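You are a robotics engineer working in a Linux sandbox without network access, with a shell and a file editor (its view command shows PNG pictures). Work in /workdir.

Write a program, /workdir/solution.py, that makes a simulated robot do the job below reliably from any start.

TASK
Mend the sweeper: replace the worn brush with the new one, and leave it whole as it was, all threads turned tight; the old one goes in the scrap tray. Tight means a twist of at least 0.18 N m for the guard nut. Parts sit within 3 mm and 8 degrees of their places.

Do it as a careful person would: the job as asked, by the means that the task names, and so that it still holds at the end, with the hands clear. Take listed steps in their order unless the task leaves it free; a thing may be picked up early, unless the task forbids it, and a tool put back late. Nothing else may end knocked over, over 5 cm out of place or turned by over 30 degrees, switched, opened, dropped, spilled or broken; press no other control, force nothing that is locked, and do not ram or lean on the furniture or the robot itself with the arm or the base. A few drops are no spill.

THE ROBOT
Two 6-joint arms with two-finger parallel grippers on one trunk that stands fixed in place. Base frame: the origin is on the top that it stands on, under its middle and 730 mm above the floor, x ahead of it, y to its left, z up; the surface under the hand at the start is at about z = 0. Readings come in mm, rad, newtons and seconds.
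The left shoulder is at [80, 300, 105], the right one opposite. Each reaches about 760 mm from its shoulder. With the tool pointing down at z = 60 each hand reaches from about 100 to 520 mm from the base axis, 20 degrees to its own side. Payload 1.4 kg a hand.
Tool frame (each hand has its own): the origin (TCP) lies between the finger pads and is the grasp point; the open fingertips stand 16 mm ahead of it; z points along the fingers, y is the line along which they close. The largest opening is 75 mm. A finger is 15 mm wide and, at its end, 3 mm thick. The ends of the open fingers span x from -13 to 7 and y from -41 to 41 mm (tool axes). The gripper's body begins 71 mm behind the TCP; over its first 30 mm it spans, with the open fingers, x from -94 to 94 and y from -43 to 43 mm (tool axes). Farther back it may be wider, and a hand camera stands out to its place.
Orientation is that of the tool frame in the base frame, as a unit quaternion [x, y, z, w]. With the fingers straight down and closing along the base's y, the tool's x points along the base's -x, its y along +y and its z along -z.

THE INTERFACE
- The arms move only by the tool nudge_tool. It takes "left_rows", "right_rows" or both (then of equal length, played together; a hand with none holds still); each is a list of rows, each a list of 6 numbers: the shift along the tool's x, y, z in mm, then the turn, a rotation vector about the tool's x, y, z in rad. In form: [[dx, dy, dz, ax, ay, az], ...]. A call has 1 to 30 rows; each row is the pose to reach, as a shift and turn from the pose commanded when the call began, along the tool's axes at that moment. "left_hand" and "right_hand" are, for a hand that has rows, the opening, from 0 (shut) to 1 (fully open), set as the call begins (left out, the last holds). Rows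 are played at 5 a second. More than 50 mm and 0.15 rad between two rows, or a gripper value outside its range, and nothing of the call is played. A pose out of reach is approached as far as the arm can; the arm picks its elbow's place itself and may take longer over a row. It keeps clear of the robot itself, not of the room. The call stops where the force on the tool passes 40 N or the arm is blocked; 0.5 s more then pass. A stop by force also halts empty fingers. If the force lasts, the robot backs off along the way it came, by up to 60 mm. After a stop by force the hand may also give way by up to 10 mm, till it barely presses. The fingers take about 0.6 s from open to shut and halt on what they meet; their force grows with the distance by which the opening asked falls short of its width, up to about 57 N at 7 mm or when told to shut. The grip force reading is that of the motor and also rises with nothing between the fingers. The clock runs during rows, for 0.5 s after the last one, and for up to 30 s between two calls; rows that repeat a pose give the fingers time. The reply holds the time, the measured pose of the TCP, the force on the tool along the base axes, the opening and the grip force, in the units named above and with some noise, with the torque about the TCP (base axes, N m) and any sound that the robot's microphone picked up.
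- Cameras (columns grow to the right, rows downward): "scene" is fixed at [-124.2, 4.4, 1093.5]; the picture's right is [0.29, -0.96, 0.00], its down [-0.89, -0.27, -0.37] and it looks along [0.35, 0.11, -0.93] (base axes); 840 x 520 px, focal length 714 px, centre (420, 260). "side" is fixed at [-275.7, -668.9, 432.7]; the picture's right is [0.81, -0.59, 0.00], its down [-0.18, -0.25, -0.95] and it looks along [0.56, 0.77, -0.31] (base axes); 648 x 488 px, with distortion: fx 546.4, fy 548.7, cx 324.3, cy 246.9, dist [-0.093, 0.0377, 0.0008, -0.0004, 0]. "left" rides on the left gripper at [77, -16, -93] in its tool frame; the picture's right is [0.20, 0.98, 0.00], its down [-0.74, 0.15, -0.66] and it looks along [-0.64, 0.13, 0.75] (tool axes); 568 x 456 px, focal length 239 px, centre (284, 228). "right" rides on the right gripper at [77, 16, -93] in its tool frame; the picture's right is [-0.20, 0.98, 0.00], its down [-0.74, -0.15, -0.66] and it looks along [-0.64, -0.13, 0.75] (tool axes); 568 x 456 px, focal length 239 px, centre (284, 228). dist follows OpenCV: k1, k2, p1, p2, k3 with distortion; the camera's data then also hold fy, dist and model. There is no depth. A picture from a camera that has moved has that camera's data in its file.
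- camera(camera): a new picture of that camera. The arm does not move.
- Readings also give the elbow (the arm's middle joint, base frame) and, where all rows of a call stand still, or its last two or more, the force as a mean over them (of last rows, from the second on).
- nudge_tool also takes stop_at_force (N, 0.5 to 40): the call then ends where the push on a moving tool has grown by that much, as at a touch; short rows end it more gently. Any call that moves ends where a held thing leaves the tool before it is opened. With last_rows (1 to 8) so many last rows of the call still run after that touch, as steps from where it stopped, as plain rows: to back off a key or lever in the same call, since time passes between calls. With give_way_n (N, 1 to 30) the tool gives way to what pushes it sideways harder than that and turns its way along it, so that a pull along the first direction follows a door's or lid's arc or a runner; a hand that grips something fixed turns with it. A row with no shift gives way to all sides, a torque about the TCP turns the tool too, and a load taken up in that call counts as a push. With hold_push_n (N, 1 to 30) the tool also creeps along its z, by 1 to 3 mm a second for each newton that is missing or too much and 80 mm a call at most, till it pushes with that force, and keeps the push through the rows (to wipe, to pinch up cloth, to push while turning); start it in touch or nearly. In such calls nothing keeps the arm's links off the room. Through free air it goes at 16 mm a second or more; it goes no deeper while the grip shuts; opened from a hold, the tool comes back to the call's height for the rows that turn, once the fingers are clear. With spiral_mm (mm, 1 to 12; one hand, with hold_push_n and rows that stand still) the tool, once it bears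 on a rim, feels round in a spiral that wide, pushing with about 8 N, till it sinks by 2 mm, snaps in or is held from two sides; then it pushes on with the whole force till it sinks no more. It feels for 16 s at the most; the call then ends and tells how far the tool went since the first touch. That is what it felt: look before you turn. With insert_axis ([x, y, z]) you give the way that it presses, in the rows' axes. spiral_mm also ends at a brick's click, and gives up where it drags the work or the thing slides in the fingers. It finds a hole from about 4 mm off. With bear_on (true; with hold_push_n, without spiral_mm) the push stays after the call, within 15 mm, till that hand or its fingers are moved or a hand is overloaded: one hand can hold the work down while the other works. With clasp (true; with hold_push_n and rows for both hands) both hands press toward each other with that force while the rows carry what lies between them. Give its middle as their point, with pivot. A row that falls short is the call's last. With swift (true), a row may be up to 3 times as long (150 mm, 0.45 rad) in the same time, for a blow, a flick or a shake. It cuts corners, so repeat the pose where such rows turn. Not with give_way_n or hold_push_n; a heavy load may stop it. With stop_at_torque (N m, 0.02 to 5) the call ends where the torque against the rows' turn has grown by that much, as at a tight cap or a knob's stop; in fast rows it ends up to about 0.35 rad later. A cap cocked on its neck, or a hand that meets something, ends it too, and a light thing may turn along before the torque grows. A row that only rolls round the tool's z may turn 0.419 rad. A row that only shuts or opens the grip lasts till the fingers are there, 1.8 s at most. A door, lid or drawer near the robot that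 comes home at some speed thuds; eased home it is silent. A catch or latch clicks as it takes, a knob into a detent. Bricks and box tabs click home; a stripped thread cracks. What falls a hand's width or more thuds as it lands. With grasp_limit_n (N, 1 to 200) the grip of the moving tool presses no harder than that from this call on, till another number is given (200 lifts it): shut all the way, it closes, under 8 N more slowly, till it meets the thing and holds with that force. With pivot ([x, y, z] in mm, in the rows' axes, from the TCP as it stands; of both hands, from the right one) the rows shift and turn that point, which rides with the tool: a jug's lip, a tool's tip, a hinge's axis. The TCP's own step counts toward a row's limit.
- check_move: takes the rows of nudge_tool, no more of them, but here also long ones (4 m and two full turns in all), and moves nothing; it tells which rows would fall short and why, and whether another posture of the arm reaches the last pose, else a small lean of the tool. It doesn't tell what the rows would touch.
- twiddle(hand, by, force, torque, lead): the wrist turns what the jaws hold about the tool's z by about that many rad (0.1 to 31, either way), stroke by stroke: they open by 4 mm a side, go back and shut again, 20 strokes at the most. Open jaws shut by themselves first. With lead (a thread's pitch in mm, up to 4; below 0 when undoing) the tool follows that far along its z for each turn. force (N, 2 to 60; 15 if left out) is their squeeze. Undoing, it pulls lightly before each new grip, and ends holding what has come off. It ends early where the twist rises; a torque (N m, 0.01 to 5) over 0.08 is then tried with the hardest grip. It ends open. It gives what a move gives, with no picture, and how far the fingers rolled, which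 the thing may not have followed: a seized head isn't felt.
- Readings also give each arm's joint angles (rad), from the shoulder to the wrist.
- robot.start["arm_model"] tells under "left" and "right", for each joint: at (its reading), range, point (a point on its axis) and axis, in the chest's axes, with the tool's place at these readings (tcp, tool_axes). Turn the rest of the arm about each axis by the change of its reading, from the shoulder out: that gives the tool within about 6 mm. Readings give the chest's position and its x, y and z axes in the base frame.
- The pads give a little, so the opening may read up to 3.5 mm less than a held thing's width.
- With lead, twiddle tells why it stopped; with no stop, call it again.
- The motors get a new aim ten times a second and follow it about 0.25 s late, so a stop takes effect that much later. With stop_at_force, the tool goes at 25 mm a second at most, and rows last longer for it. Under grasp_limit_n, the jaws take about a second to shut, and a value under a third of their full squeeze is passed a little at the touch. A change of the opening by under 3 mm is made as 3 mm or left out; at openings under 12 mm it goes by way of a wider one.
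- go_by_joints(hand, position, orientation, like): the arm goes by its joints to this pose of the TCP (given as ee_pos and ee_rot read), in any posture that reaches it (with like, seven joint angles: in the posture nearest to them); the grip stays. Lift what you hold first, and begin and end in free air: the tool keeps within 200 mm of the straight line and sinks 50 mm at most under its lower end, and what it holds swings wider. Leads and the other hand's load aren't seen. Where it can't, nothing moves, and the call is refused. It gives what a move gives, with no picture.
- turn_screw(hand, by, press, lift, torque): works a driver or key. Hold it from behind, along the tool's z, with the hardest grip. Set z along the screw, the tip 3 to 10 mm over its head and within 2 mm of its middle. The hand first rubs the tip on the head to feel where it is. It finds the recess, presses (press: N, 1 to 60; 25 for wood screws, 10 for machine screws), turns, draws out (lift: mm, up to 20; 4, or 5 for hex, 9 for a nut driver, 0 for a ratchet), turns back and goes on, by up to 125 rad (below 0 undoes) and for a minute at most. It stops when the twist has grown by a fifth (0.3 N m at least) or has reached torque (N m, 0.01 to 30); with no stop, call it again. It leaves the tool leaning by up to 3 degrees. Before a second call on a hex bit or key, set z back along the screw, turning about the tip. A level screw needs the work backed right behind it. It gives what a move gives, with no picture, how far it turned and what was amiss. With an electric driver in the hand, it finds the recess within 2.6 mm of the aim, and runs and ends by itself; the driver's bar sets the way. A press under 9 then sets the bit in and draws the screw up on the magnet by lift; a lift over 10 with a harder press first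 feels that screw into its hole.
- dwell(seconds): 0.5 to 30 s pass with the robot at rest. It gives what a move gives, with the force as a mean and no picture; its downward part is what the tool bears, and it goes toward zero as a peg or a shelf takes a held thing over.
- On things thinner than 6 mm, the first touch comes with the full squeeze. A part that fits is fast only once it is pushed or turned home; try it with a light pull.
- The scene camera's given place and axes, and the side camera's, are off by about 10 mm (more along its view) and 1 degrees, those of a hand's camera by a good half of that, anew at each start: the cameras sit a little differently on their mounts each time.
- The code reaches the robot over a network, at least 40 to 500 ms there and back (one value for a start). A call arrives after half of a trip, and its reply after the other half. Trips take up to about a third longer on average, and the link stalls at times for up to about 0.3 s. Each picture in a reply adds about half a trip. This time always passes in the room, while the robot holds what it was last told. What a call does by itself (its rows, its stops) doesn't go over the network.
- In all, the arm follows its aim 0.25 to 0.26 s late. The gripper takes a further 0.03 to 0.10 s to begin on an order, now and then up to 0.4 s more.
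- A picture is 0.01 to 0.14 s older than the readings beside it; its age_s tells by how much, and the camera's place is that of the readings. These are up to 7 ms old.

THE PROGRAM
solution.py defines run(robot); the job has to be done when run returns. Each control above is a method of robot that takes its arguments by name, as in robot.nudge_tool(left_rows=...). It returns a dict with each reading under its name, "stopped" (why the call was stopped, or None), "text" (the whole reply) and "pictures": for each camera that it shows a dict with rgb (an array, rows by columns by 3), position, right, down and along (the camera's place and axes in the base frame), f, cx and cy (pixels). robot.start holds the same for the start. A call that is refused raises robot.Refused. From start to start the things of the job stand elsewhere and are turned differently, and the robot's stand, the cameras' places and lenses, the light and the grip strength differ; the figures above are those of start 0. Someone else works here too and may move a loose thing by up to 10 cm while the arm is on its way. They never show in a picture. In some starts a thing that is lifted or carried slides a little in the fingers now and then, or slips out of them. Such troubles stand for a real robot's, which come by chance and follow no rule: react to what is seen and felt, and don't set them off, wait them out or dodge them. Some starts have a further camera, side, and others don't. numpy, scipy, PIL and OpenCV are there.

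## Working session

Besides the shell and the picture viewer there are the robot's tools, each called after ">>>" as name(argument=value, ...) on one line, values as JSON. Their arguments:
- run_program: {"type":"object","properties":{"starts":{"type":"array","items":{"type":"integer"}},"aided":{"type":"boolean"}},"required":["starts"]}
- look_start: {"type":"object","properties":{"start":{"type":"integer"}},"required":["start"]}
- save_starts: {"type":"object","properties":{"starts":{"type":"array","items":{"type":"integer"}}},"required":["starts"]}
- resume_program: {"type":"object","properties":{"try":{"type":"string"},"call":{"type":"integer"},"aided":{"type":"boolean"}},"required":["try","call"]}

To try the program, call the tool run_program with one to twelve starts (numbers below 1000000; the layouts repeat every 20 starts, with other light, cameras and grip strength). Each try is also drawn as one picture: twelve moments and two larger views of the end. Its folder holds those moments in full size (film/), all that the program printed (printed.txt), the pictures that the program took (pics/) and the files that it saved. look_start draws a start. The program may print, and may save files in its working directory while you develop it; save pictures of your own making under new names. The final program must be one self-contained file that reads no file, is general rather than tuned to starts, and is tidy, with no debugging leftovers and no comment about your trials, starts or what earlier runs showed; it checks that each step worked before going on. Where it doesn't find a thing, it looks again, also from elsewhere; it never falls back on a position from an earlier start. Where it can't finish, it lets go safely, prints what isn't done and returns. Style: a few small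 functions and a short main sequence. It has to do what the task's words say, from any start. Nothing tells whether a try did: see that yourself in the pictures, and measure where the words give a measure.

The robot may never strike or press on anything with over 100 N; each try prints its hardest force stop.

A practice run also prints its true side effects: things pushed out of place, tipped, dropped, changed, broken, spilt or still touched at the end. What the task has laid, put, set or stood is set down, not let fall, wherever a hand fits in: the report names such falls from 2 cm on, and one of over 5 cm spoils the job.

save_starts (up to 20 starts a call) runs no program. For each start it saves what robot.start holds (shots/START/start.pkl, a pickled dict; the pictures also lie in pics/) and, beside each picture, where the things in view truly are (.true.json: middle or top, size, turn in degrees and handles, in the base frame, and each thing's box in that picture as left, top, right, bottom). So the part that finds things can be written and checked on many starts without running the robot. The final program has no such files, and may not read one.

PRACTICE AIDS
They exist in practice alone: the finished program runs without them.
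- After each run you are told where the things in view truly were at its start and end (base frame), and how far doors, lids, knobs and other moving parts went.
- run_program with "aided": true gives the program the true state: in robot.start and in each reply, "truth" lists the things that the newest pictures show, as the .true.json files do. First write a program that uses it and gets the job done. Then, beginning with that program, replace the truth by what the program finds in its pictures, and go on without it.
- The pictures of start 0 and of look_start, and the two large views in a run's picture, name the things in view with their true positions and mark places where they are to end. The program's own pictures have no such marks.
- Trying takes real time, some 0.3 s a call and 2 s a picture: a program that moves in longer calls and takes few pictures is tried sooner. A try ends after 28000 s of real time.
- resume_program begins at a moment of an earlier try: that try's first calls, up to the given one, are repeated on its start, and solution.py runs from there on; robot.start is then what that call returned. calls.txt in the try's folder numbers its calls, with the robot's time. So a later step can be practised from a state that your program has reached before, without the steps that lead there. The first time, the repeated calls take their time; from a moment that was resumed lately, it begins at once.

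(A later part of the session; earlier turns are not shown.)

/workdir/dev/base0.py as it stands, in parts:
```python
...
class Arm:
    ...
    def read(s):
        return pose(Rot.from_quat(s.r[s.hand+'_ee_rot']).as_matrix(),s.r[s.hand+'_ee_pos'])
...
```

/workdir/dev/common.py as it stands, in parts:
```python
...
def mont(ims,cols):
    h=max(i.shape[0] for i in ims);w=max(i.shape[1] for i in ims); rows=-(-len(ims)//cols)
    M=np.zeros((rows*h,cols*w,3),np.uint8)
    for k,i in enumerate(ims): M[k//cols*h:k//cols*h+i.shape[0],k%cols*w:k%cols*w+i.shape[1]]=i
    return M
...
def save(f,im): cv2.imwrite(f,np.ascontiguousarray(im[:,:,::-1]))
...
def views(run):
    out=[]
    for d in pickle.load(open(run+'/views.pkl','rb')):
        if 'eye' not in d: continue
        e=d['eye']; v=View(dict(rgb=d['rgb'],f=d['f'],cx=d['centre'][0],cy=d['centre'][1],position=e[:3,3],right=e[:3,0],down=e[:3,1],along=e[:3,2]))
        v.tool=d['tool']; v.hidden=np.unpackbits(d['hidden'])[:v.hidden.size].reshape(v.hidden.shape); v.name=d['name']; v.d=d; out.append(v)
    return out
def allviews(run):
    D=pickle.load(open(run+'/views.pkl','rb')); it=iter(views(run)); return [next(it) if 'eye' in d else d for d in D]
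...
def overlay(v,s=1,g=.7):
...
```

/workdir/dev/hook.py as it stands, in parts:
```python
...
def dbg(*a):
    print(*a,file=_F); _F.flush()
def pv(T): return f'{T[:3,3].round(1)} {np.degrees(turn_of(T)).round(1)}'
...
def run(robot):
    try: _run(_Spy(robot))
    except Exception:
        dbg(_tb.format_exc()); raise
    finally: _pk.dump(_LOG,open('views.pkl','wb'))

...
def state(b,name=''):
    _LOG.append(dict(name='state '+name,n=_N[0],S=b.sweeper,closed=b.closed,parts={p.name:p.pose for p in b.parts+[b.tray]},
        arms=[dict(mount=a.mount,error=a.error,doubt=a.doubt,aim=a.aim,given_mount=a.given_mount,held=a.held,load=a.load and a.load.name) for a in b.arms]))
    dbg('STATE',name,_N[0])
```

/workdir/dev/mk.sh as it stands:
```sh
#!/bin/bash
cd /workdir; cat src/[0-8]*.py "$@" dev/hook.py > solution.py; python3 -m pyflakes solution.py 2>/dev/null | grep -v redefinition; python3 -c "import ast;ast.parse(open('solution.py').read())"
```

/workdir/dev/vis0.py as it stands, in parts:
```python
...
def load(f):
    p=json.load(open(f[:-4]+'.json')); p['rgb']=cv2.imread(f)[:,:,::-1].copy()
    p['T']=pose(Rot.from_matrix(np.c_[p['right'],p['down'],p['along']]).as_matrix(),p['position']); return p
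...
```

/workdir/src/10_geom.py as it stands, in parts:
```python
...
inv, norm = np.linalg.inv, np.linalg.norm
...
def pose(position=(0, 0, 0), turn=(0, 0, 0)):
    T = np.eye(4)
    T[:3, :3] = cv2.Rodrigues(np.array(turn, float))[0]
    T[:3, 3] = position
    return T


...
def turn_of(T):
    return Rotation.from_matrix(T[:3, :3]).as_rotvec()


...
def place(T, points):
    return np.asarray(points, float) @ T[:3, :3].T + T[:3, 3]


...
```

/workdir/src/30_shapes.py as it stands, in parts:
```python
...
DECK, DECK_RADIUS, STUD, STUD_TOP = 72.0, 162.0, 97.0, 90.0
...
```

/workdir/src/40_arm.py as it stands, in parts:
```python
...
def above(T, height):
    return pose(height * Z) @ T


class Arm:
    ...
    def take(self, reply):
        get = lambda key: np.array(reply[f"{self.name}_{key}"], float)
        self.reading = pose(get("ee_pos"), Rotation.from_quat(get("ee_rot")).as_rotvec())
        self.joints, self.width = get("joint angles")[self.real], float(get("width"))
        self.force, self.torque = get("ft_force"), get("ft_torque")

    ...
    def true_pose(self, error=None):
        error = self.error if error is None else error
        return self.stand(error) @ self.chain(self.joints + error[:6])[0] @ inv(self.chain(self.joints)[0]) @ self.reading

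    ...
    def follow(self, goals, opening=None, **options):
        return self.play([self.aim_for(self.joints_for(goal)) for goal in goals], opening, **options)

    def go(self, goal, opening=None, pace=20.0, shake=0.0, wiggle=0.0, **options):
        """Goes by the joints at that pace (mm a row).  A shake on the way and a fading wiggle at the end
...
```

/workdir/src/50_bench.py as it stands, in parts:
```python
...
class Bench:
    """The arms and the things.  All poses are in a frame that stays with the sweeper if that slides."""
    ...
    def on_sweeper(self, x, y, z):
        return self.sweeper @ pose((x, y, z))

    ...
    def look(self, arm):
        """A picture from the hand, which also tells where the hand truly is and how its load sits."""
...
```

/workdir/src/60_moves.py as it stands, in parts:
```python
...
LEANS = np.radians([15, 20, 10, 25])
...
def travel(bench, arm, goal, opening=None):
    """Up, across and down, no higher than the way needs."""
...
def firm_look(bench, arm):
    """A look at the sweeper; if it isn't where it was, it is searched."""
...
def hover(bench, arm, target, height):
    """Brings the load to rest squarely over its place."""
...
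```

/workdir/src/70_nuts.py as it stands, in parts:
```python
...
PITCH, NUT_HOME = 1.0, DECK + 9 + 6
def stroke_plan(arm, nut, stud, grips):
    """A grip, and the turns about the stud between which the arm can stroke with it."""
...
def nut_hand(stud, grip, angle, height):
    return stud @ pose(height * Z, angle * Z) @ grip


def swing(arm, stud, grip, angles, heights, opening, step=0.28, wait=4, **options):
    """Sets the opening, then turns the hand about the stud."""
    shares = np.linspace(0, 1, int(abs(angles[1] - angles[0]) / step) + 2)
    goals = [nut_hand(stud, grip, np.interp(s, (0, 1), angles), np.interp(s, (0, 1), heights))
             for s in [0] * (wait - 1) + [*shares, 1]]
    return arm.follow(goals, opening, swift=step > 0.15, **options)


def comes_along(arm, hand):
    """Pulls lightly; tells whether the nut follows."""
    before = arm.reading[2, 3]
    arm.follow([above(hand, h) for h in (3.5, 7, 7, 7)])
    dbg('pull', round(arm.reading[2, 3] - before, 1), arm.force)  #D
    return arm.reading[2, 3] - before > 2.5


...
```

View /workdir/pics/a.png

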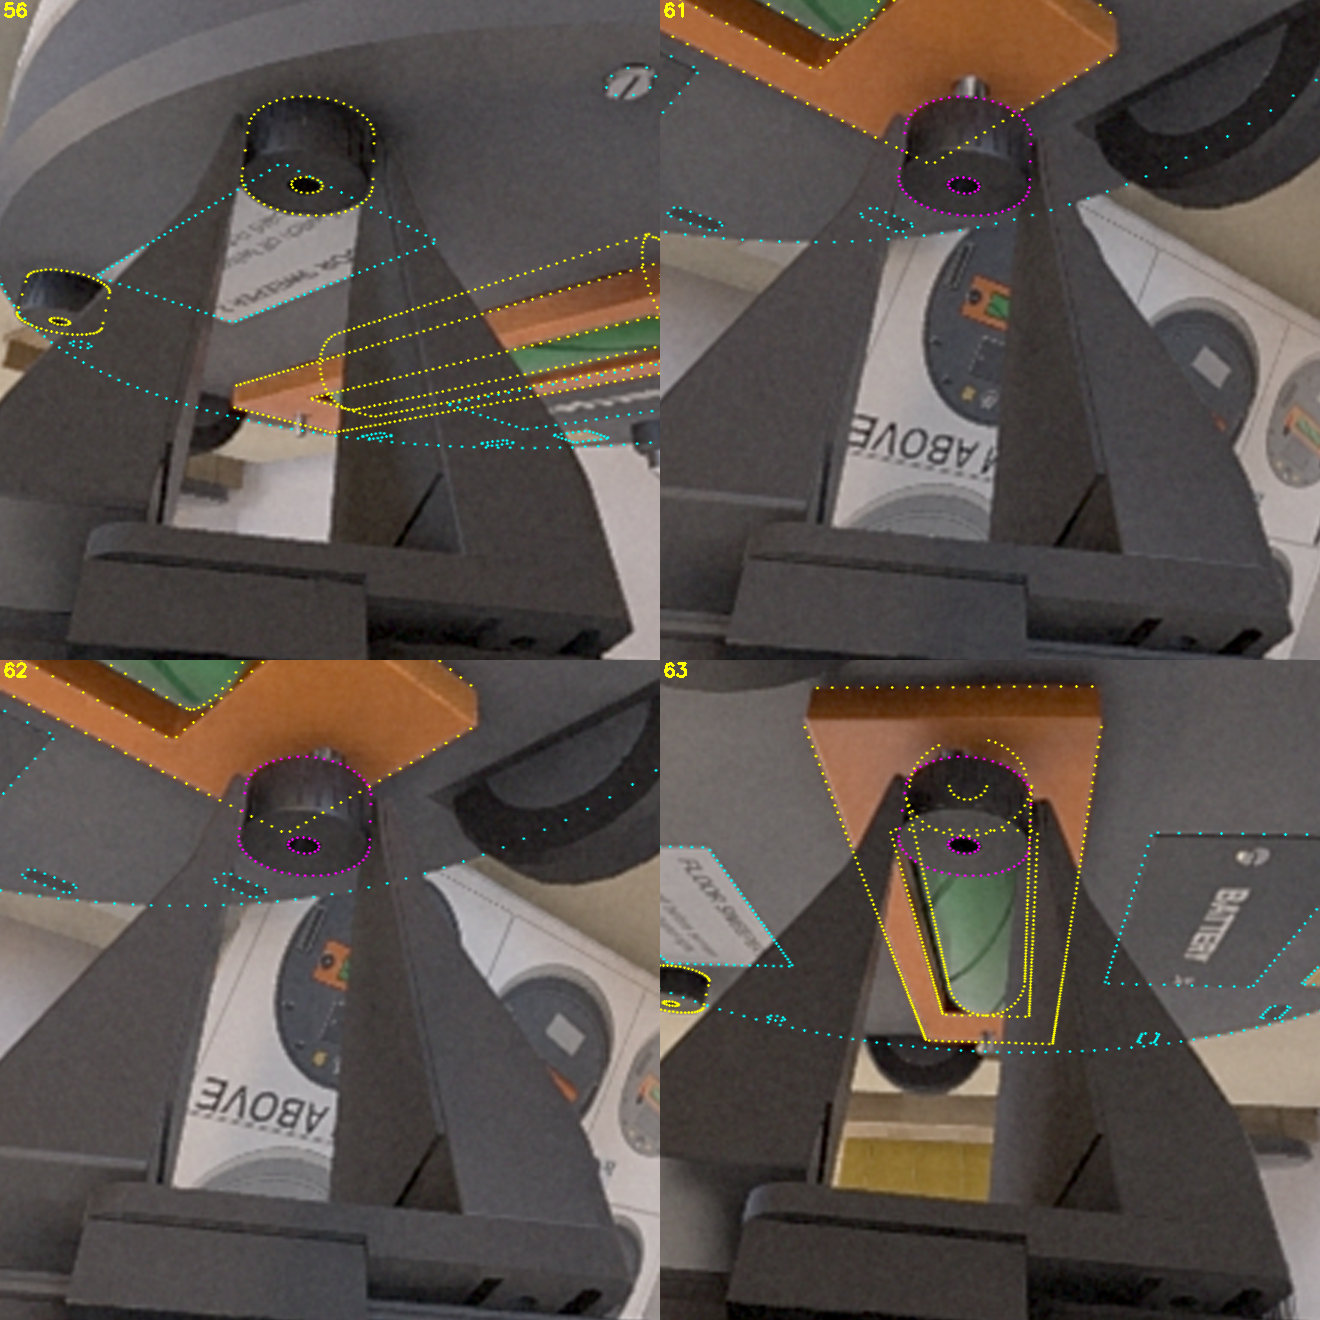

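View /workdir/runs/007_start1/film.png

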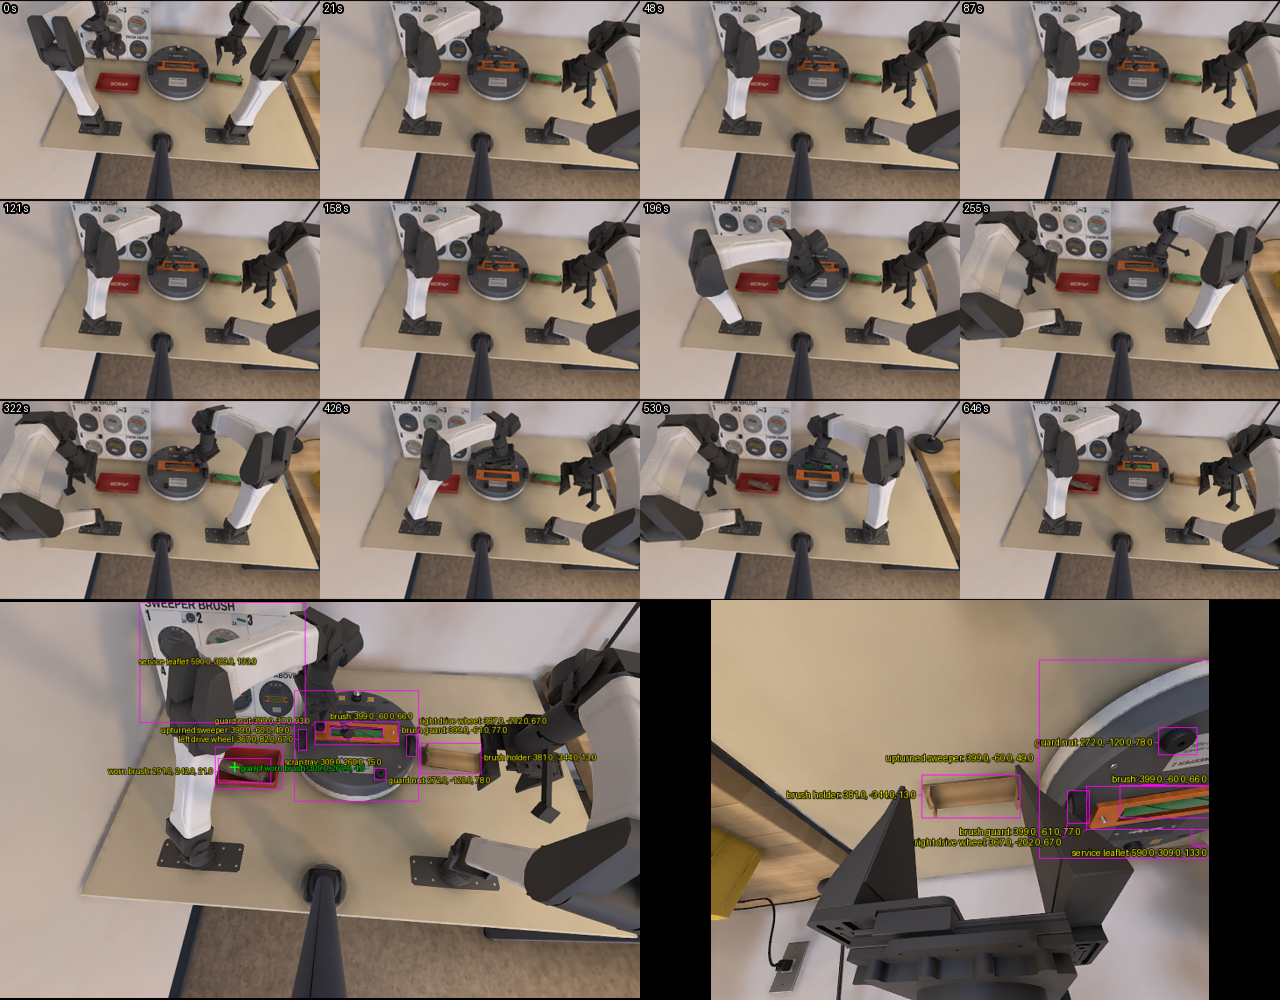

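```bash
cd /workdir; cat dev/exp2.py | head -30; grep STATE runs/007_start1/dbg.txt runs/007_start9/dbg.txt; sed -n 245,262p runs/007_start1/calls.txt | cut -c1-150; tail -3 runs/007_start1/calls.txt | cut -c1-150; head -20 runs/007_start1/calls.txt | cut -c1-150
```

```text
def at(a,S): return place(inv(S)@a.true_pose(),[-3,0,10]).round(1)
def tr(a,name):
    return [(x['centre'],x['yaw'],x['tilt']) for x in a.reply.get('truth',[]) if x['name']==name]
def undo(robot,a,S,fast):
    nut=place(S,[0,a.side*97,81]); way=nut-a.pivots[0]; mid=np.arctan2(way[1],way[0])
    for lean in rad([15,20,25]):
        span=max([s for s in rad(np.arange(20,76,5)) if a.room(*[pinch_pose(nut+z*Z,mid+k*s,lean) for k in (-1,-.5,0,.5,1) for z in (2,25)])>0.07] or [0])
        if span>rad(60): break
    dbg('plan',np.degrees([mid,lean,span]))
    a.go(pinch_pose(nut+50*Z,mid,lean),opening=44); look(a,S,big=True)
    for y in (mid+span,mid,mid-span):
        a.go(pinch_pose(nut+22*Z,y,lean)); look(a,S)
    a.go(pinch_pose(nut+16*Z,mid-span,lean),settle=True); look(a,S)
    h=2.5; total=0
    a.go(pinch_pose(nut+h*Z,mid-span,lean),pace=7); look(a,S,name='down')
    for k in range(45):
        a.grip(20); dbg('grip',k,at(a,S),a.width)
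        n=int(np.ceil(2*span/(0.28 if fast and k else 0.14))); ts=np.arange(1,n+1)/n
        h1=h+2*span/6.283
        a.follow([pinch_pose(nut+(h+(h1-h)*t)*Z,mid+span*(2*t-1),lean) for t in [*ts,1]],**(dict(swift=True) if fast and k else {}))
        h=h1; total+=2*span/6.283; p0=at(a,S); f0=a.force
        if k<2 or total>4.5:
            a.follow([pinch_pose(nut+(h+d)*Z,mid+span,lean) for d in (3,6,6,6)]); p1=at(a,S)
            dbg('PULL',k,round(total,2),p0,p1,(p1-p0)[2].round(1),f0,a.force)
            if p1[2]-p0[2]>2.5:
                st=a.go(pinch_pose(nut+(h+16)*Z,mid+span,lean),pace=3,stop_at_force=7); dbg('LIFT',st,at(a,S),a.width)
                if not st: break
            a.follow([pinch_pose(nut+h*Z,mid+span,lean)]*2)
        a.grip(44)
        n=int(np.ceil(2*span/0.3)); ts=np.arange(1,n+1)/n
runs/007_start1/dbg.txt:STATE nuts 129
runs/007_start1/dbg.txt:STATE guard 149
runs/007_start1/dbg.txt:STATE worn 176
runs/007_start1/dbg.txt:STATE new held 193
runs/007_start1/dbg.txt:STATE new 209
runs/007_start1/dbg.txt:STATE guard held 220
runs/007_start1/dbg.txt:STATE closed 235
runs/007_start1/dbg.txt:STATE nut held 248
runs/007_start9/dbg.txt:STATE nuts 124
runs/007_start9/dbg.txt:STATE guard 145
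runs/007_start9/dbg.txt:STATE worn 171
runs/007_start9/dbg.txt:STATE new held 188
runs/007_start9/dbg.txt:STATE new 208
runs/007_start9/dbg.txt:STATE guard held 220
runs/007_start9/dbg.txt:STATE closed 239
runs/007_start9/dbg.txt:STATE nut held 251
245 605.9 s nudge_tool
246 607.8 s nudge_tool
247 608.1 s camera
248 610.6 s nudge_tool
249 611.6 s nudge_tool
250 615.5 s nudge_tool
251 615.9 s camera
252 619.5 s nudge_tool
253 619.9 s camera
254 623.2 s nudge_tool
255 623.6 s camera
256 626.9 s nudge_tool
257 627.2 s camera
258 631.9 s nudge_tool
259 632.2 s camera
260 637.7 s nudge_tool
261 638.1 s camera
262 639.9 s nudge_tool
261 638.1 s camera
262 639.9 s nudge_tool
263 645.4 s nudge_tool
1 2.8 s nudge_tool
2 3.2 s camera
3 6.5 s nudge_tool
4 6.8 s camera
5 7.4 s camera
6 12.6 s nudge_tool
7 13.0 s camera
8 14.2 s camera
9 16.4 s nudge_tool
10 16.7 s camera
11 20.6 s nudge_tool
12 20.9 s camera
13 24.8 s nudge_tool
14 25.3 s camera
15 29.1 s nudge_tool
16 29.5 s camera
17 32.8 s nudge_tool
18 34.6 s nudge_tool
19 40.1 s nudge_tool
20 44.0 s nudge_tool
```

```bash
cd /workdir; cat > dev/mkres.py <<'EOF'
import sys,pickle,base64,zlib,numpy as np
S=pickle.load(open('/workdir/shots/0/start.pkl','rb'))
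def plain(x):
    if isinstance(x,np.ndarray): return x.tolist()
    if isinstance(x,dict): return {k:plain(v) for k,v in x.items()}
    if isinstance(x,(list,tuple)): return [plain(v) for v in x]
    if isinstance(x,np.generic): return x.item()
    return x
out=[]
for a in sys.argv[1:]:
    run,name=a.split(':')
    st=[d for d in pickle.load(open(f'/workdir/runs/{run}/views.pkl','rb')) if d['name']=='state '+name or (d['name'].startswith('state') and str(d['n'])==name)][0]
    print(run,name,st['n']); out.append(plain(st))
open('/workdir/dev/_blob.py','w').write(f'''
_STATES={out!r}
_MODEL={plain(S['arm_model'])!r}
def restore(robot):
    st=dict(robot.start); st.setdefault('arm_model',_MODEL); st.setdefault('chest position',[0.1,-0.1,105.0])
    pic=dict(rgb=np.zeros((8,8,3),np.uint8),f=1,cx=1,cy=1,position=[0,0,0],right=[1,0,0],down=[0,1,0],along=[0,0,1])
    st['pictures']=dict(left=pic,right=pic); robot.start=st; robot.last=st
    b=Bench(robot)
    s=min(_STATES,key=lambda s:sum(norm((np.array(d['aim'])-a.reading)[:3,3]) for d,a in zip(s['arms'],b.arms)))
    A=lambda x:None if x is None else np.array(x)
    b.sweeper,b.closed=A(s['S']),s['closed']
    P={{p.name:p for p in b.parts+[b.tray]}}
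    for n,T in s['parts'].items(): P[n].pose=A(T)
    for d,a in zip(s['arms'],b.arms):
        for k in ('mount','error','doubt','aim','given_mount','held','sag'):
            if k in d: setattr(a,k,A(d[k]))
        a.load=P[d['load']] if d['load'] else None
    robot.n=s['n']; dbg('RESTORED',s['name'],s['n'])
    return b
''')
EOF
python3 dev/mkres.py '007_start1:nut held' '007_start9:nut held'
cat > dev/exp4.py <<'EOF'
def tr(robot,*names):
    dbg('TRUE',[(x['name'][-5:],x['centre'],x.get('yaw'),x.get('tilt')) for x in robot.last.get('truth',[]) if 'centre' in x and x['name'] in names])
def run(robot):
    b=restore(robot); arm=b.left
    nut,stud=b.nuts[arm],b.on_sweeper(0,arm.side*STUD,NUT_HOME)
    grip,first,last=stroke_plan(arm,nut,stud,[nut.grip(l) for l in LEANS])
    T=stud@pose(6*Z,last*Z)
    travel(b,arm,above(T@inv(arm.held),13)); firm_look(b,arm)
    hover(b,arm,T,6); grip=inv(arm.held); tr(robot,'guard nut','upturned sweeper')
    def where(tag): firm_look(b,arm); dbg(tag,pv(inv(T)@nut.pose),arm.force); tr(robot,'guard nut')
    state(b,'hover')
    arm.go(above(T@grip,3),pace=1.5,wiggle=0.5); where('TOUCH')
    for k in range(3):
        axis=(arm.true_pose()[:3,:3].T@-Z).tolist()
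        r=robot.nudge_tool(left_rows=[[0]*6]*3,hold_push_n=5,spiral_mm=4,insert_axis=axis); arm.take(r); arm.aim=arm.reading
        where('SPIRAL')
        if (nut.pose-T)[2,3]<1.2: break
    state(b,'on')
    h=6; rise=(last-first)/6.283
    for k in range(3):
        swing(arm,stud,grip,(last,first),(h-4,h-4-rise),nut.width-4.5,0.14); h-=rise
        where('SWUNG')
        if comes_along(arm,nut_hand(stud,grip,first,h)): 
            where('FREE'); return
        break
    arm.load=None; state(b,'engaged')
    while h>0.95:
        swing(arm,stud,grip,(first,last),(h,h),44)
        swing(arm,stud,grip,(last,first),(h,h-rise),nut.width-4.5,0.14,stop_at_torque=0.25); h-=rise
        dbg('RUN',round(h,2),arm.torque,round(place(arm.true_pose(),inv(grip)[:3,3])[2]-87,1))
    b.look(arm); tr(robot,'guard nut'); state(b,'nearly')
    done=False
    for k in range(5):
        swing(arm,stud,grip,(first,last),(h,h),44); arm.grip(nut.width-4.5); a=last
        while a>first+0.1 and not done:
            a-=0.12; arm.follow([nut_hand(stud,grip,a,h)]*3); lag=turn_of(arm.aim@inv(arm.reading))[2]
            dbg('TQ',round(np.degrees(last-a)),arm.torque,round(np.degrees(lag),1))
            done=abs(arm.torque[2])>0.45
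        h-=rise; b.look(arm); tr(robot,'guard nut')
        if done: break
    state(b,'tight'); arm.grip(44); arm.go(nut_hand(stud,grip,a,30),pace=6); b.look(arm); tr(robot,'guard nut')
EOF
sed -i 's/        dbg(_tb.format_exc()); raise/        dbg(_tb.format_exc()); print("CRASH", _tb.format_exc()[-300:])/; s/held=a.held,load/held=a.held,sag=a.sag,load/' dev/hook.py
dev/mk.sh dev/_blob.py dev/exp4.py
```

```text
007_start1 nut held 248
007_start9 nut held 251
```

>>> resume_program(try="007_start1", call=248, aided=true)

```text
start 1: the program ran to its end; ended at 952 s after 152 calls; force stops 0; side effects: none; picture: runs/008_start1/film.png
truly, at the start (base frame, mm): brush middle [382.0, -344.0, 25.0], turned -96.0 degrees; brush guard middle [400.0, -60.0, 77.0], turned -90.0 degrees; guard nut middle [400.0, 37.0, 87.0], turned -90.0 degrees; guard nut middle [400.0, -157.0, 87.0], turned -90.0 degrees; worn brush middle [400.0, -60.0, 67.0], turned -90.0 degrees; scrap tray top [310.0, 260.0, 4.0], turned -90.0 degrees; right drive wheel middle [368.0, -202.0, 67.0], turned to -0.0 degrees (shut 0.0, open 360.0); brush holder middle [382.0, -344.0, 13.0], turned -6.0 degrees; scrap tray middle [310.0, 260.0, 15.0], turned -90.0 degrees; service leaflet middle [590.0, 309.0, 133.0], turned -91.0 degrees; left drive wheel middle [368.0, 82.0, 67.0], turned to -0.0 degrees (shut 0.0, open 360.0); upturned sweeper middle [400.0, -60.0, 49.0], turned -90.0 degrees
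truly, at the end (base frame, mm): brush middle [399.0, -60.0, 66.0], turned -90.0 degrees; brush guard middle [400.0, -62.0, 77.0], turned -90.0 degrees; guard nut middle [399.0, 36.0, 87.0], turned -2.0 degrees; guard nut middle [272.0, -121.0, 78.0], turned -63.0 degrees; worn brush middle [291.0, 242.0, 21.0], turned -106.0 degrees; scrap tray top [309.0, 260.0, 4.0], turned -90.0 degrees; left drive wheel middle [367.0, 81.0, 67.0], turned to 0.0 degrees (shut 0.0, open 360.0); upturned sweeper middle [399.0, -61.0, 49.0], turned -90.0 degrees; right drive wheel middle [367.0, -203.0, 67.0], turned to 0.0 degrees (shut 0.0, open 360.0); brush holder middle [381.0, -344.0, 13.0], turned -6.0 degrees; scrap tray middle [309.0, 260.0, 15.0], turned -90.0 degrees; service leaflet middle [590.0, 309.0, 133.0], turned -91.0 degrees
truly, parts that move: right drive wheel turns from 0 (shut) to 360 (open) degrees: -0 at the start, -0 to -0 on the way, 0 at the end; left drive wheel turns from 0 (shut) to 360 (open) degrees: -0 at the start, -0 to -0 on the way, 0 at the end
```

```bash
cd /workdir; grep -v '^  \[\|^look\|  load' runs/008_start1/dbg.txt | cut -c1-220; grep 'spiral' runs/008_start1/dbg.txt | cut -c1-700
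```

```text
RESTORED state nut held 248
strokes [ 20. -67.  67.]
  settle [1.7 0.3 0.4] [0. 0. 0.]
hover left nut [-1.1 -0.2  5.8] [0.  0.1 0. ]
TRUE [('d nut', [398.0, 37.0, 99.0], 30.0, 0), ('d nut', [272.0, -120.0, 78.0], -63.0, 0), ('eeper', [399.0, -60.0, 49.0], -90.0, 0)]
STATE hover 253
TOUCH [-0.1  0.2  2.6] [ 0.2  0.1 -0.2] [ 0.9 -0.6 -0.6]
TRUE [('d nut', [399.0, 37.0, 96.0], 29.0, 0), ('d nut', [272.0, -120.0, 78.0], -63.0, 0)]
SPIRAL [-0.1 -0.1 -0. ] [ 1.7 -0.9  0.2] [-1.3  0.8  5. ]
TRUE [('d nut', [399.0, 37.0, 93.0], 29.0, 0), ('d nut', [272.0, -120.0, 78.0], -63.0, 0)]
STATE on 257
SWUNG [-0.  -0.1 -0.8] [   0.5   -0.8 -133.9] [-1.4  0.7  6.1]
TRUE [('d nut', [399.0, 37.0, 93.0], -105.0, 0), ('d nut', [272.0, -120.0, 78.0], -63.0, 0)]
pull 0.8 [-1.8  2.2  0.4]
STATE engaged 260
RUN 5.26 [ 0.04 -0.13  0.03] -1.6
RUN 4.88 [ 0.   -0.36  0.01] -1.2
RUN 4.51 [0.1  0.11 0.01] 5.4
RUN 4.14 [0.08 0.17 0.04] 5.1
RUN 3.77 [-0.01 -0.02  0.  ] 5.2
RUN 3.39 [0.06 0.16 0.01] 5.0
RUN 3.02 [0.05 0.2  0.  ] 5.3
RUN 2.65 [0.07 0.25 0.06] 3.9
RUN 2.28 [ 0.12  0.17 -0.01] 3.3
RUN 1.9 [-0.04 -0.1   0.02] 4.0
RUN 1.53 [ 0.02 -0.05 -0.02] 3.7
RUN 1.16 [-0.07 -0.17  0.03] 2.3
RUN 0.79 [-0.09  0.02  0.04] 2.9
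TRUE [('d nut', [399.0, 36.0, 88.0], 4.0, 0), ('d nut', [272.0, -121.0, 78.0], -63.0, 0)]
STATE nearly 287
TQ 7 [-0.07  0.03  0.02] -1.3
TQ 14 [-0.25 -0.06 -0.02] -0.9
TQ 21 [-0.01  0.02  0.  ] -0.9
TQ 28 [ 0.13 -0.02  0.04] -0.9
TQ 34 [-0.11 -0.02  0.02] -1.2
TQ 41 [-0.1  -0.02 -0.03] -1.0
TQ 48 [-0.18  0.02  0.02] -0.8
TQ 55 [-0.08  0.07  0.02] -1.2
TQ 62 [-0.05  0.    0.  ] -1.0
TQ 69 [ 0.02 -0.01  0.  ] -1.2
TQ 76 [-0.04  0.07  0.01] -1.1
TQ 83 [ 0.09 -0.03  0.02] -0.7
TQ 89 [-0.07  0.1   0.03] -1.1
TQ 96 [-0.04  0.13  0.01] -1.1
TQ 103 [ 0.07 -0.06  0.04] -0.9
TQ 110 [0.01 0.09 0.05] -1.0
TQ 117 [-0.02 -0.16 -0.02] -0.8
TQ 124 [ 0.01 -0.09  0.02] -0.7
TQ 131 [0.08 0.13 0.  ] -0.5
TRUE [('d nut', [399.0, 36.0, 88.0], -126.0, 0), ('d nut', [272.0, -121.0, 78.0], -63.0, 0)]
TQ 7 [0.02 0.03 0.  ] -1.1
TQ 14 [-0.16 -0.08  0.03] -1.1
TQ 21 [-0.04  0.03  0.03] -1.2
TQ 28 [-0.19  0.03  0.06] -1.3
TQ 34 [0.01 0.02 0.03] -1.1
TQ 41 [-0.11  0.03  0.06] -1.2
TQ 48 [-0.05  0.05  0.03] -1.1
TQ 55 [-0.08 -0.01  0.05] -0.9
TQ 62 [-0.09  0.14  0.07] -1.1
TQ 69 [ 0.02 -0.01  0.02] -0.8
TQ 76 [0.04 0.04 0.03] -1.2
TQ 83 [-0.06  0.24  0.08] -0.9
TQ 89 [-0.05  0.15  0.08] -1.1
TQ 96 [-0.05  0.12  0.05] -1.0
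TQ 103 [0.   0.16 0.02] -1.0
TQ 110 [-0.01  0.19  0.04] -1.4
TQ 117 [0.   0.1  0.03] -0.8
TQ 124 [0.04 0.24 0.03] -1.3
TQ 131 [0.06 0.09 0.05] -0.9
TRUE [('d nut', [399.0, 36.0, 87.0], 102.0, 0), ('d nut', [272.0, -121.0, 78.0], -63.0, 0)]
TQ 7 [-0.16 -0.09 -0.01] -1.1
TQ 14 [-0.08 -0.02  0.02] -0.8
TQ 21 [-0.11 -0.01  0.  ] -0.7
TQ 28 [0.02 0.04 0.05] -1.1
TQ 34 [-0.1  -0.03  0.02] -1.2
TQ 41 [-0.04 -0.04  0.05] -0.8
TQ 48 [ 0.13 -0.03 -0.04] -0.9
TQ 55 [ 0.07 -0.02 -0.01] -1.0
TQ 62 [ 0.03 -0.08  0.07] -1.2
TQ 69 [-0.06 -0.08  0.08] -1.3
TQ 76 [ 0.18 -0.1   0.11] -1.8
TQ 83 [-0.07 -0.03  0.18] -2.1
TQ 89 [ 0.07 -0.16  0.23] -2.1
TQ 96 [-0.03  0.    0.27] -2.6
TQ 103 [-0.11  0.13  0.29] -3.0
TQ 110 [ 0.03 -0.17  0.43] -3.5
TQ 117 [0.06 0.26 0.32] -3.1
TQ 124 [-0.01 -0.1   0.29] -2.4
TQ 131 [ 0.1  -0.12  0.15] -1.8
TRUE [('d nut', [399.0, 36.0, 87.0], 3.0, 0), ('d nut', [272.0, -121.0, 78.0], -63.0, 0)]
TQ 7 [-0.01 -0.09  0.24] -2.3
TQ 14 [0.04 0.08 0.27] -2.1
TQ 21 [ 0.14 -0.02  0.42] -3.3
TQ 28 [ 0.23 -0.05  0.42] -3.2
TQ 34 [-0.17 -0.1   0.3 ] -2.6
TQ 41 [ 0.04 -0.05  0.18] -2.3
TQ 48 [-0.09 -0.07  0.33] -2.9
TQ 55 [-0.06  0.06  0.4 ] -3.4
TQ 62 [ 0.05 -0.15  0.36] -3.1
TQ 69 [ 0.03 -0.01  0.25] -2.2
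TQ 76 [0.02 0.02 0.27] -2.6
TQ 83 [-0.04  0.12  0.42] -3.4
TQ 89 [-0.01  0.01  0.34] -3.4
TQ 96 [-0.02 -0.13  0.26] -2.5
TQ 103 [ 0.09 -0.02  0.17] -2.0
TQ 110 [ 0.06 -0.1   0.38] -3.0
TQ 117 [-0.05  0.11  0.29] -3.0
TQ 124 [0.07 0.06 0.28] -2.9
TQ 131 [0.02 0.22 0.16] -2.3
TRUE [('d nut', [399.0, 36.0, 87.0], 1.0, 0), ('d nut', [272.0, -121.0, 78.0], -63.0, 0)]
TQ 7 [ 0.02 -0.19  0.32] -2.9
TQ 14 [-0.35 -0.19  0.13] -1.9
TQ 21 [-0.05  0.05  0.32] -3.1
TQ 28 [ 0.   -0.06  0.41] -3.5
TQ 34 [ 0.08 -0.12  0.35] -3.1
TQ 41 [ 0.03 -0.05  0.19] -2.6
TQ 48 [-0.1  -0.04  0.28] -2.8
TQ 55 [-0.08  0.01  0.42] -3.9
TQ 62 [ 0.18 -0.08  0.38] -3.3
TQ 69 [ 0.07 -0.09  0.25] -2.6
TQ 76 [ 0.06 -0.1   0.24] -2.2
TQ 83 [-0.2   0.15  0.43] -3.3
TQ 89 [ 0.12 -0.21  0.43] -3.4
TQ 96 [ 0.03 -0.07  0.3 ] -2.5
TQ 103 [ 0.06 -0.07  0.13] -1.7
TQ 110 [-0.04  0.06  0.3 ] -2.4
TQ 117 [-0.1   0.16  0.39] -3.2
TQ 124 [-0.07 -0.11  0.32] -2.6
TQ 131 [0.   0.03 0.18] -2.1
TRUE [('d nut', [399.0, 36.0, 87.0], -2.0, 0), ('d nut', [272.0, -121.0, 78.0], -63.0, 0)]
STATE tight 397
TRUE [('d nut', [399.0, 36.0, 87.0], -2.0, 0), ('d nut', [272.0, -121.0, 78.0], -63.0, 0)]
  [256] nudge_tool {'left_rows': '3x[0, 0, 0, 0, 0, 0]', 'hold_push_n': 5, 'spiral_mm': 4, 'insert_axis': [0.34469538080843165, -0.009415519472546511, 0.9386673758272372]} t=641.8 p=[399.0, 40.1, 105.9] F=[-1.3, 0.8, 5.0] M=[0.36, 0.14, -0.04] w=24.8 g=42.8 the left tool went since the first touch: [-0.2, 0.1, -0.5] head pan, tilt: [0.054, 1.096]
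```

```bash
cd /workdir; grep '^  \[2[5-8]' runs/008_start1/dbg.txt | sed 's/head pan, tilt.*\]//; s/nudge_tool//; s/left_//g' | cut -c1-260
```

```text
  [250]  {'rows': '15x[-39.89, 120.1, 13.49, -0.53, 0.0, -1.49]'} t=615.6 p=[397.5, 35.8, 121.9] F=[-0.5, 0.6, -0.1] M=[0.02, 0.01, -0.02] w=24.8 g=43.4 
  [251] camera {'camera': 'left'}
  [252]  {'rows': '12x[0.72, 3.11, 8.34, -0.01, -0.0, 0.0]'} t=619.4 p=[399.0, 41.3, 112.7] F=[-0.1, 0.2, -0.7] M=[-0.03, 0.0, 0.03] w=24.8 g=43.2 
  [253] camera {'camera': 'left'}
  [254]  {'rows': '13x[1.52, -1.01, 2.56, 0.0, -0.0, 0.01]'} t=623.5 p=[399.9, 40.9, 109.6] F=[0.9, -0.6, -0.6] M=[0.0, -0.01, -0.02] w=24.8 g=43.9 
  [255] camera {'camera': 'left'}
  [256]  {'rows': '3x[0, 0, 0, 0, 0, 0]', 'hold_push_n': 5, 'spiral_mm': 4, 'insert_axis': [0.34469538080843165, -0.009415519472546511, 0.9386673758272372]} t=641.8 p=[399.0, 40.1, 105.9] F=[-1.3, 0.8, 5.0] M=[0.36, 0.14, -0.04] w=24.8 g=42.8 the left tool wen
  [257] camera {'camera': 'left'}
  [258]  {'swift': False, 'hand': 0.27, 'rows': '22x[-9.23, 5.07, 10.0, 0.83, 0.03, 2.19]'} t=647.6 p=[404.5, 49.1, 103.7] F=[-1.4, 0.7, 6.1] M=[-0.05, -0.04, 0.02] w=24.8 g=43.2 
  [259] camera {'camera': 'left'}
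  [260]  {'rows': '4x[-5.17, -1.01, -10.03, 0.0, -0.01, -0.0]'} t=649.9 p=[404.3, 48.5, 104.5] F=[-1.8, 2.2, 0.4] M=[-0.07, -0.14, -0.03] w=24.8 g=42.8 
  [261]  {'swift': True, 'hand': 0.59, 'rows': '14x[-9.98, -3.41, 9.1, -0.8, 0.0, -2.2]'} t=653.5 p=[400.8, 34.9, 99.3] F=[-0.7, 0.9, 1.3] M=[0.01, 0.0, 0.01] w=43.9 g=0.0 
  [262]  {'swift': False, 'stop_at_torque': 0.25, 'hand': 0.27, 'rows': '22x[-9.57, 6.14, 5.89, 0.8, -0.0, 2.2]'} t=662.2 p=[404.9, 50.1, 97.6] F=[-1.7, 1.4, 0.7] M=[0.04, -0.13, 0.03] w=24.4 g=32.8 
  [263]  {'swift': True, 'hand': 0.59, 'rows': '14x[-12.0, -3.63, 2.39, -0.8, 0.0, -2.2]'} t=666.1 p=[400.9, 34.8, 99.2] F=[-1.3, 1.0, 0.4] M=[0.03, 0.02, -0.02] w=44.6 g=0.1 
  [264]  {'swift': False, 'stop_at_torque': 0.25, 'hand': 0.27, 'rows': '22x[-9.57, 6.14, 5.89, 0.8, -0.0, 2.2]'} t=672.1 p=[400.4, 48.4, 96.9] F=[-0.8, -0.9, -1.6] M=[0.0, -0.36, 0.01] w=24.8 g=43.3  stopped in row 17 (left hand): the torque grew by the amoun
  [265]  {'swift': True, 'hand': 0.59, 'rows': '15x[-10.01, -6.38, -5.99, -0.51, -0.01, -1.43]'} t=676.0 p=[399.0, 39.6, 106.6] F=[-1.6, 2.5, -0.6] M=[-0.05, -0.01, 0.0] w=43.9 g=0.0 
  [266]  {'swift': False, 'stop_at_torque': 0.25, 'hand': 0.27, 'rows': '22x[-9.57, 6.14, 5.89, 0.8, -0.0, 2.2]'} t=681.5 p=[405.0, 49.9, 104.2] F=[-0.7, 0.6, -0.3] M=[0.1, 0.11, 0.01] w=24.8 g=43.6 
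  [267]  {'swift': True, 'hand': 0.59, 'rows': '14x[-12.0, -3.63, 2.39, -0.8, 0.0, -2.2]'} t=685.4 p=[398.7, 39.2, 106.4] F=[-1.0, 0.9, -1.2] M=[0.01, -0.01, -0.01] w=43.6 g=0.1 
  [268]  {'swift': False, 'stop_at_torque': 0.25, 'hand': 0.27, 'rows': '22x[-9.57, 6.14, 5.89, 0.8, -0.0, 2.2]'} t=690.9 p=[404.8, 49.5, 103.9] F=[-1.3, 0.7, 0.3] M=[0.08, 0.17, 0.04] w=24.8 g=32.7 
  [269]  {'swift': True, 'hand': 0.59, 'rows': '14x[-12.0, -3.63, 2.39, -0.8, 0.0, -2.2]'} t=694.7 p=[399.0, 39.0, 106.0] F=[-1.8, 1.9, 0.1] M=[-0.01, -0.04, 0.0] w=43.6 g=0.1 
  [270]  {'swift': False, 'stop_at_torque': 0.25, 'hand': 0.27, 'rows': '22x[-9.57, 6.14, 5.89, 0.8, -0.0, 2.2]'} t=700.7 p=[404.9, 49.5, 104.0] F=[-2.0, 0.6, 0.6] M=[-0.01, -0.02, 0.0] w=24.8 g=33.2 
  [271]  {'swift': True, 'hand': 0.59, 'rows': '14x[-12.0, -3.63, 2.39, -0.8, 0.0, -2.2]'} t=704.6 p=[398.9, 39.5, 106.0] F=[-0.8, 2.6, -0.9] M=[0.0, -0.01, 0.01] w=43.6 g=0.1 
  [272]  {'swift': False, 'stop_at_torque': 0.25, 'hand': 0.27, 'rows': '22x[-9.57, 6.14, 5.89, 0.8, -0.0, 2.2]'} t=710.1 p=[404.8, 49.6, 103.7] F=[-1.4, 0.9, 0.5] M=[0.06, 0.16, 0.01] w=24.8 g=33.5 
  [273]  {'swift': True, 'hand': 0.59, 'rows': '14x[-12.0, -3.63, 2.39, -0.8, 0.0, -2.2]'} t=714.0 p=[398.9, 40.0, 106.4] F=[-1.1, 0.6, -0.6] M=[-0.01, -0.03, -0.01] w=43.6 g=0.0 
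  [274]  {'swift': False, 'stop_at_torque': 0.25, 'hand': 0.27, 'rows': '22x[-9.57, 6.14, 5.89, 0.8, -0.0, 2.2]'} t=719.5 p=[405.0, 49.5, 104.0] F=[-0.3, 0.1, -0.1] M=[0.05, 0.2, 0.0] w=24.4 g=32.7 
  [275]  {'swift': True, 'hand': 0.59, 'rows': '14x[-12.0, -3.63, 2.39, -0.8, 0.0, -2.2]'} t=723.3 p=[398.5, 39.5, 104.4] F=[-1.3, 0.7, -0.4] M=[-0.03, 0.02, -0.02] w=44.6 g=0.1 
  [276]  {'swift': False, 'stop_at_torque': 0.25, 'hand': 0.27, 'rows': '22x[-9.57, 6.14, 5.89, 0.8, -0.0, 2.2]'} t=728.8 p=[404.4, 49.6, 102.7] F=[-0.6, 0.2, 0.3] M=[0.07, 0.25, 0.06] w=24.8 g=43.0 
  [277]  {'swift': True, 'hand': 0.59, 'rows': '14x[-12.0, -3.63, 2.39, -0.8, 0.0, -2.2]'} t=732.7 p=[399.0, 40.2, 104.5] F=[-1.1, 0.8, 0.1] M=[-0.04, 0.01, 0.01] w=43.9 g=0.1 
  [278]  {'swift': False, 'stop_at_torque': 0.25, 'hand': 0.27, 'rows': '22x[-9.57, 6.14, 5.89, 0.8, -0.0, 2.2]'} t=738.2 p=[404.9, 49.0, 102.1] F=[0.1, -1.2, 0.1] M=[0.12, 0.17, -0.01] w=24.4 g=32.0 
  [279]  {'swift': True, 'hand': 0.59, 'rows': '14x[-12.0, -3.63, 2.39, -0.8, 0.0, -2.2]'} t=742.1 p=[398.7, 39.6, 105.0] F=[-0.3, 1.2, -0.6] M=[-0.02, 0.01, 0.0] w=44.2 g=0.1 
  [280]  {'swift': False, 'stop_at_torque': 0.25, 'hand': 0.27, 'rows': '22x[-9.57, 6.14, 5.89, 0.8, -0.0, 2.2]'} t=747.5 p=[404.7, 49.3, 102.7] F=[-1.3, 0.2, 0.5] M=[-0.04, -0.1, 0.02] w=24.8 g=41.2 
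  [281]  {'swift': True, 'hand': 0.59, 'rows': '14x[-12.0, -3.63, 2.39, -0.8, 0.0, -2.2]'} t=751.4 p=[399.9, 39.0, 105.2] F=[0.5, 0.1, -0.1] M=[0.0, 0.04, 0.03] w=43.9 g=0.1 
  [282]  {'swift': False, 'stop_at_torque': 0.25, 'hand': 0.27, 'rows': '22x[-9.57, 6.14, 5.89, 0.8, -0.0, 2.2]'} t=756.9 p=[404.7, 49.1, 102.5] F=[-2.2, 0.9, 0.3] M=[0.02, -0.05, -0.02] w=24.4 g=32.4 
  [283]  {'swift': True, 'hand': 0.59, 'rows': '14x[-12.0, -3.63, 2.39, -0.8, 0.0, -2.2]'} t=760.8 p=[399.7, 39.3, 103.4] F=[-1.7, 2.3, -1.6] M=[-0.01, 0.01, -0.03] w=44.2 g=0.0 
  [284]  {'swift': False, 'stop_at_torque': 0.25, 'hand': 0.27, 'rows': '22x[-9.57, 6.14, 5.89, 0.8, -0.0, 2.2]'} t=766.2 p=[405.1, 49.3, 101.1] F=[-2.4, 1.0, 0.4] M=[-0.07, -0.17, 0.03] w=24.8 g=41.6 
  [285]  {'swift': True, 'hand': 0.59, 'rows': '14x[-12.0, -3.63, 2.39, -0.8, 0.0, -2.2]'} t=770.1 p=[399.9, 39.1, 104.1] F=[-1.4, 0.8, 0.0] M=[-0.01, 0.01, -0.01] w=43.9 g=0.0 
  [286]  {'swift': False, 'stop_at_torque': 0.25, 'hand': 0.27, 'rows': '22x[-9.57, 6.14, 5.89, 0.8, -0.0, 2.2]'} t=775.6 p=[404.9, 48.9, 101.6] F=[-0.1, -0.2, 0.3] M=[-0.09, 0.02, 0.04] w=24.4 g=32.0 
  [287] camera {'camera': 'left'}
  [288]  {'swift': True, 'hand': 0.59, 'rows': '14x[-12.13, -2.94, 2.4, -0.8, 0.0, -2.2]'} t=779.8 p=[401.0, 39.1, 102.7] F=[-0.7, 0.5, -0.5] M=[0.02, -0.01, -0.01] w=44.2 g=0.0 
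  [289]  {'hand': 0.27, 'rows': '4x[0.0, -0.0, -0.0, -0.0, -0.0, 0.0]'} t=781.7 p=[400.4, 39.8, 102.8] F=[0.1, 0.7, 0.1] M=[0.12, 0.06, -0.03] w=24.8 g=42.4 
```

```bash
cd /workdir; sed -n '/STATE guard 1/,/STATE worn/p' runs/007_start1/dbg.txt | grep -v '^  \[' | cut -c1-200; python3 -c "
exec(open('dev/common.py').read())
V=allviews('runs/007_start1'); W=allviews('runs/007_start6')
save('pics/a.png',mont([overlay(V[i],1) for i in (22,24,25,26,27,28)]+[overlay(W[i],1) for i in (22,23,25)],3))
"
```

```text
STATE guard 149
look 22 97 0.87 surprise [-2.5 -2.2  4.8] [-0.2 -1.1  0.7] at [-191.1  384.6  173.4]
  locate scrap tray [320. 268.  15.] [0. 0. 0.]
TRUE [(' tray', [310.0, 260.0, 15.0], -90.0, 0, [0.0, 30.0])]
look 23 296 0.95 surprise [ 1.5  5.2 -5. ] [1.2 0.5 0.4] at [  1.3  16.2 117.1]
  refit worn brush 90 0.64 [-0.2  0.3  0. ] [0.  0.  0.3]
  locate worn brush [408.4 -46.3  66.7] [0.  0.  0.9]
  settle [-0.8 -1.2  2.9] [0. 0. 0.]
look 24 248 0.87 surprise [-0.5 -0.7 -0.6] [0.1 0.  0.1] at [ -1.3   7.1 103.2]
  refit worn brush 91 0.57 [-0.2 -0.1 -0.1] [-0.   0.  -0.2]
  locate worn brush [408.3 -46.4  66.6] [0.  0.  0.7]
pick worn brush 32.7 [ 1.3 -0.1  1.9] [ 0.2  0.3 -0.2]
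look 25 190 0.84 surprise [-0.1 -0.5  0.3] [-0.  -0.  -0.2] at [-1.7  6.5 74.8]
held 53 0.46 [-0.2  0.1  1.9] [0.3 0.2 0. ]
look 26 44 0.83 surprise [1.8 0.5 0.9] [-0.1 -1.1 -0.4] at [-85.8 323.1 110.6]
  load worn brush 19 0.17 [ 0.1 -0.  -0. ] | 23 [ 0.6 13.6  0.7] [ 4.  -0.   0.2] at [-85.8 316.9 102.2] [  0.    0.  179.7]
  locate scrap tray [296. 256.  15.] [  0.   0. -16.]
TRUE [('brush', [314.0, 254.0, 104.0], -90.0, 25, [80.0, 127.0]), (' tray', [310.0, 260.0, 15.0], -90.0, 0, [0.0, 30.0])]
look 27 56 0.28 surprise [ -4.5   1.6 -21.4] [-1.  -4.6  0.3] at [-108.6  312.7   52.6]
  load worn brush 12 0.1 [ 0.1 -0.1 -0. ] | 17 [-0.6  4.5  1.3] [ 6.6  0.  -0.4] at [-109.1  306.3   44.3] [  0.    0.  163.9]
set worn brush [ 0.4  0.1 -1.4] [ 0.1 -0.3  0.3]
look 28 126 0.63 surprise [ 1.9 -1.2  3.2] [ 0.2 -0.8  0.1] at [-106.9  310.6   72.1]
TRUE [('brush', [291.0, 242.0, 21.0], -106.0, 34, [-3.0, 44.0]), (' tray', [309.0, 260.0, 15.0], -90.0, 0, [0.0, 30.0])]
STATE worn 176
```

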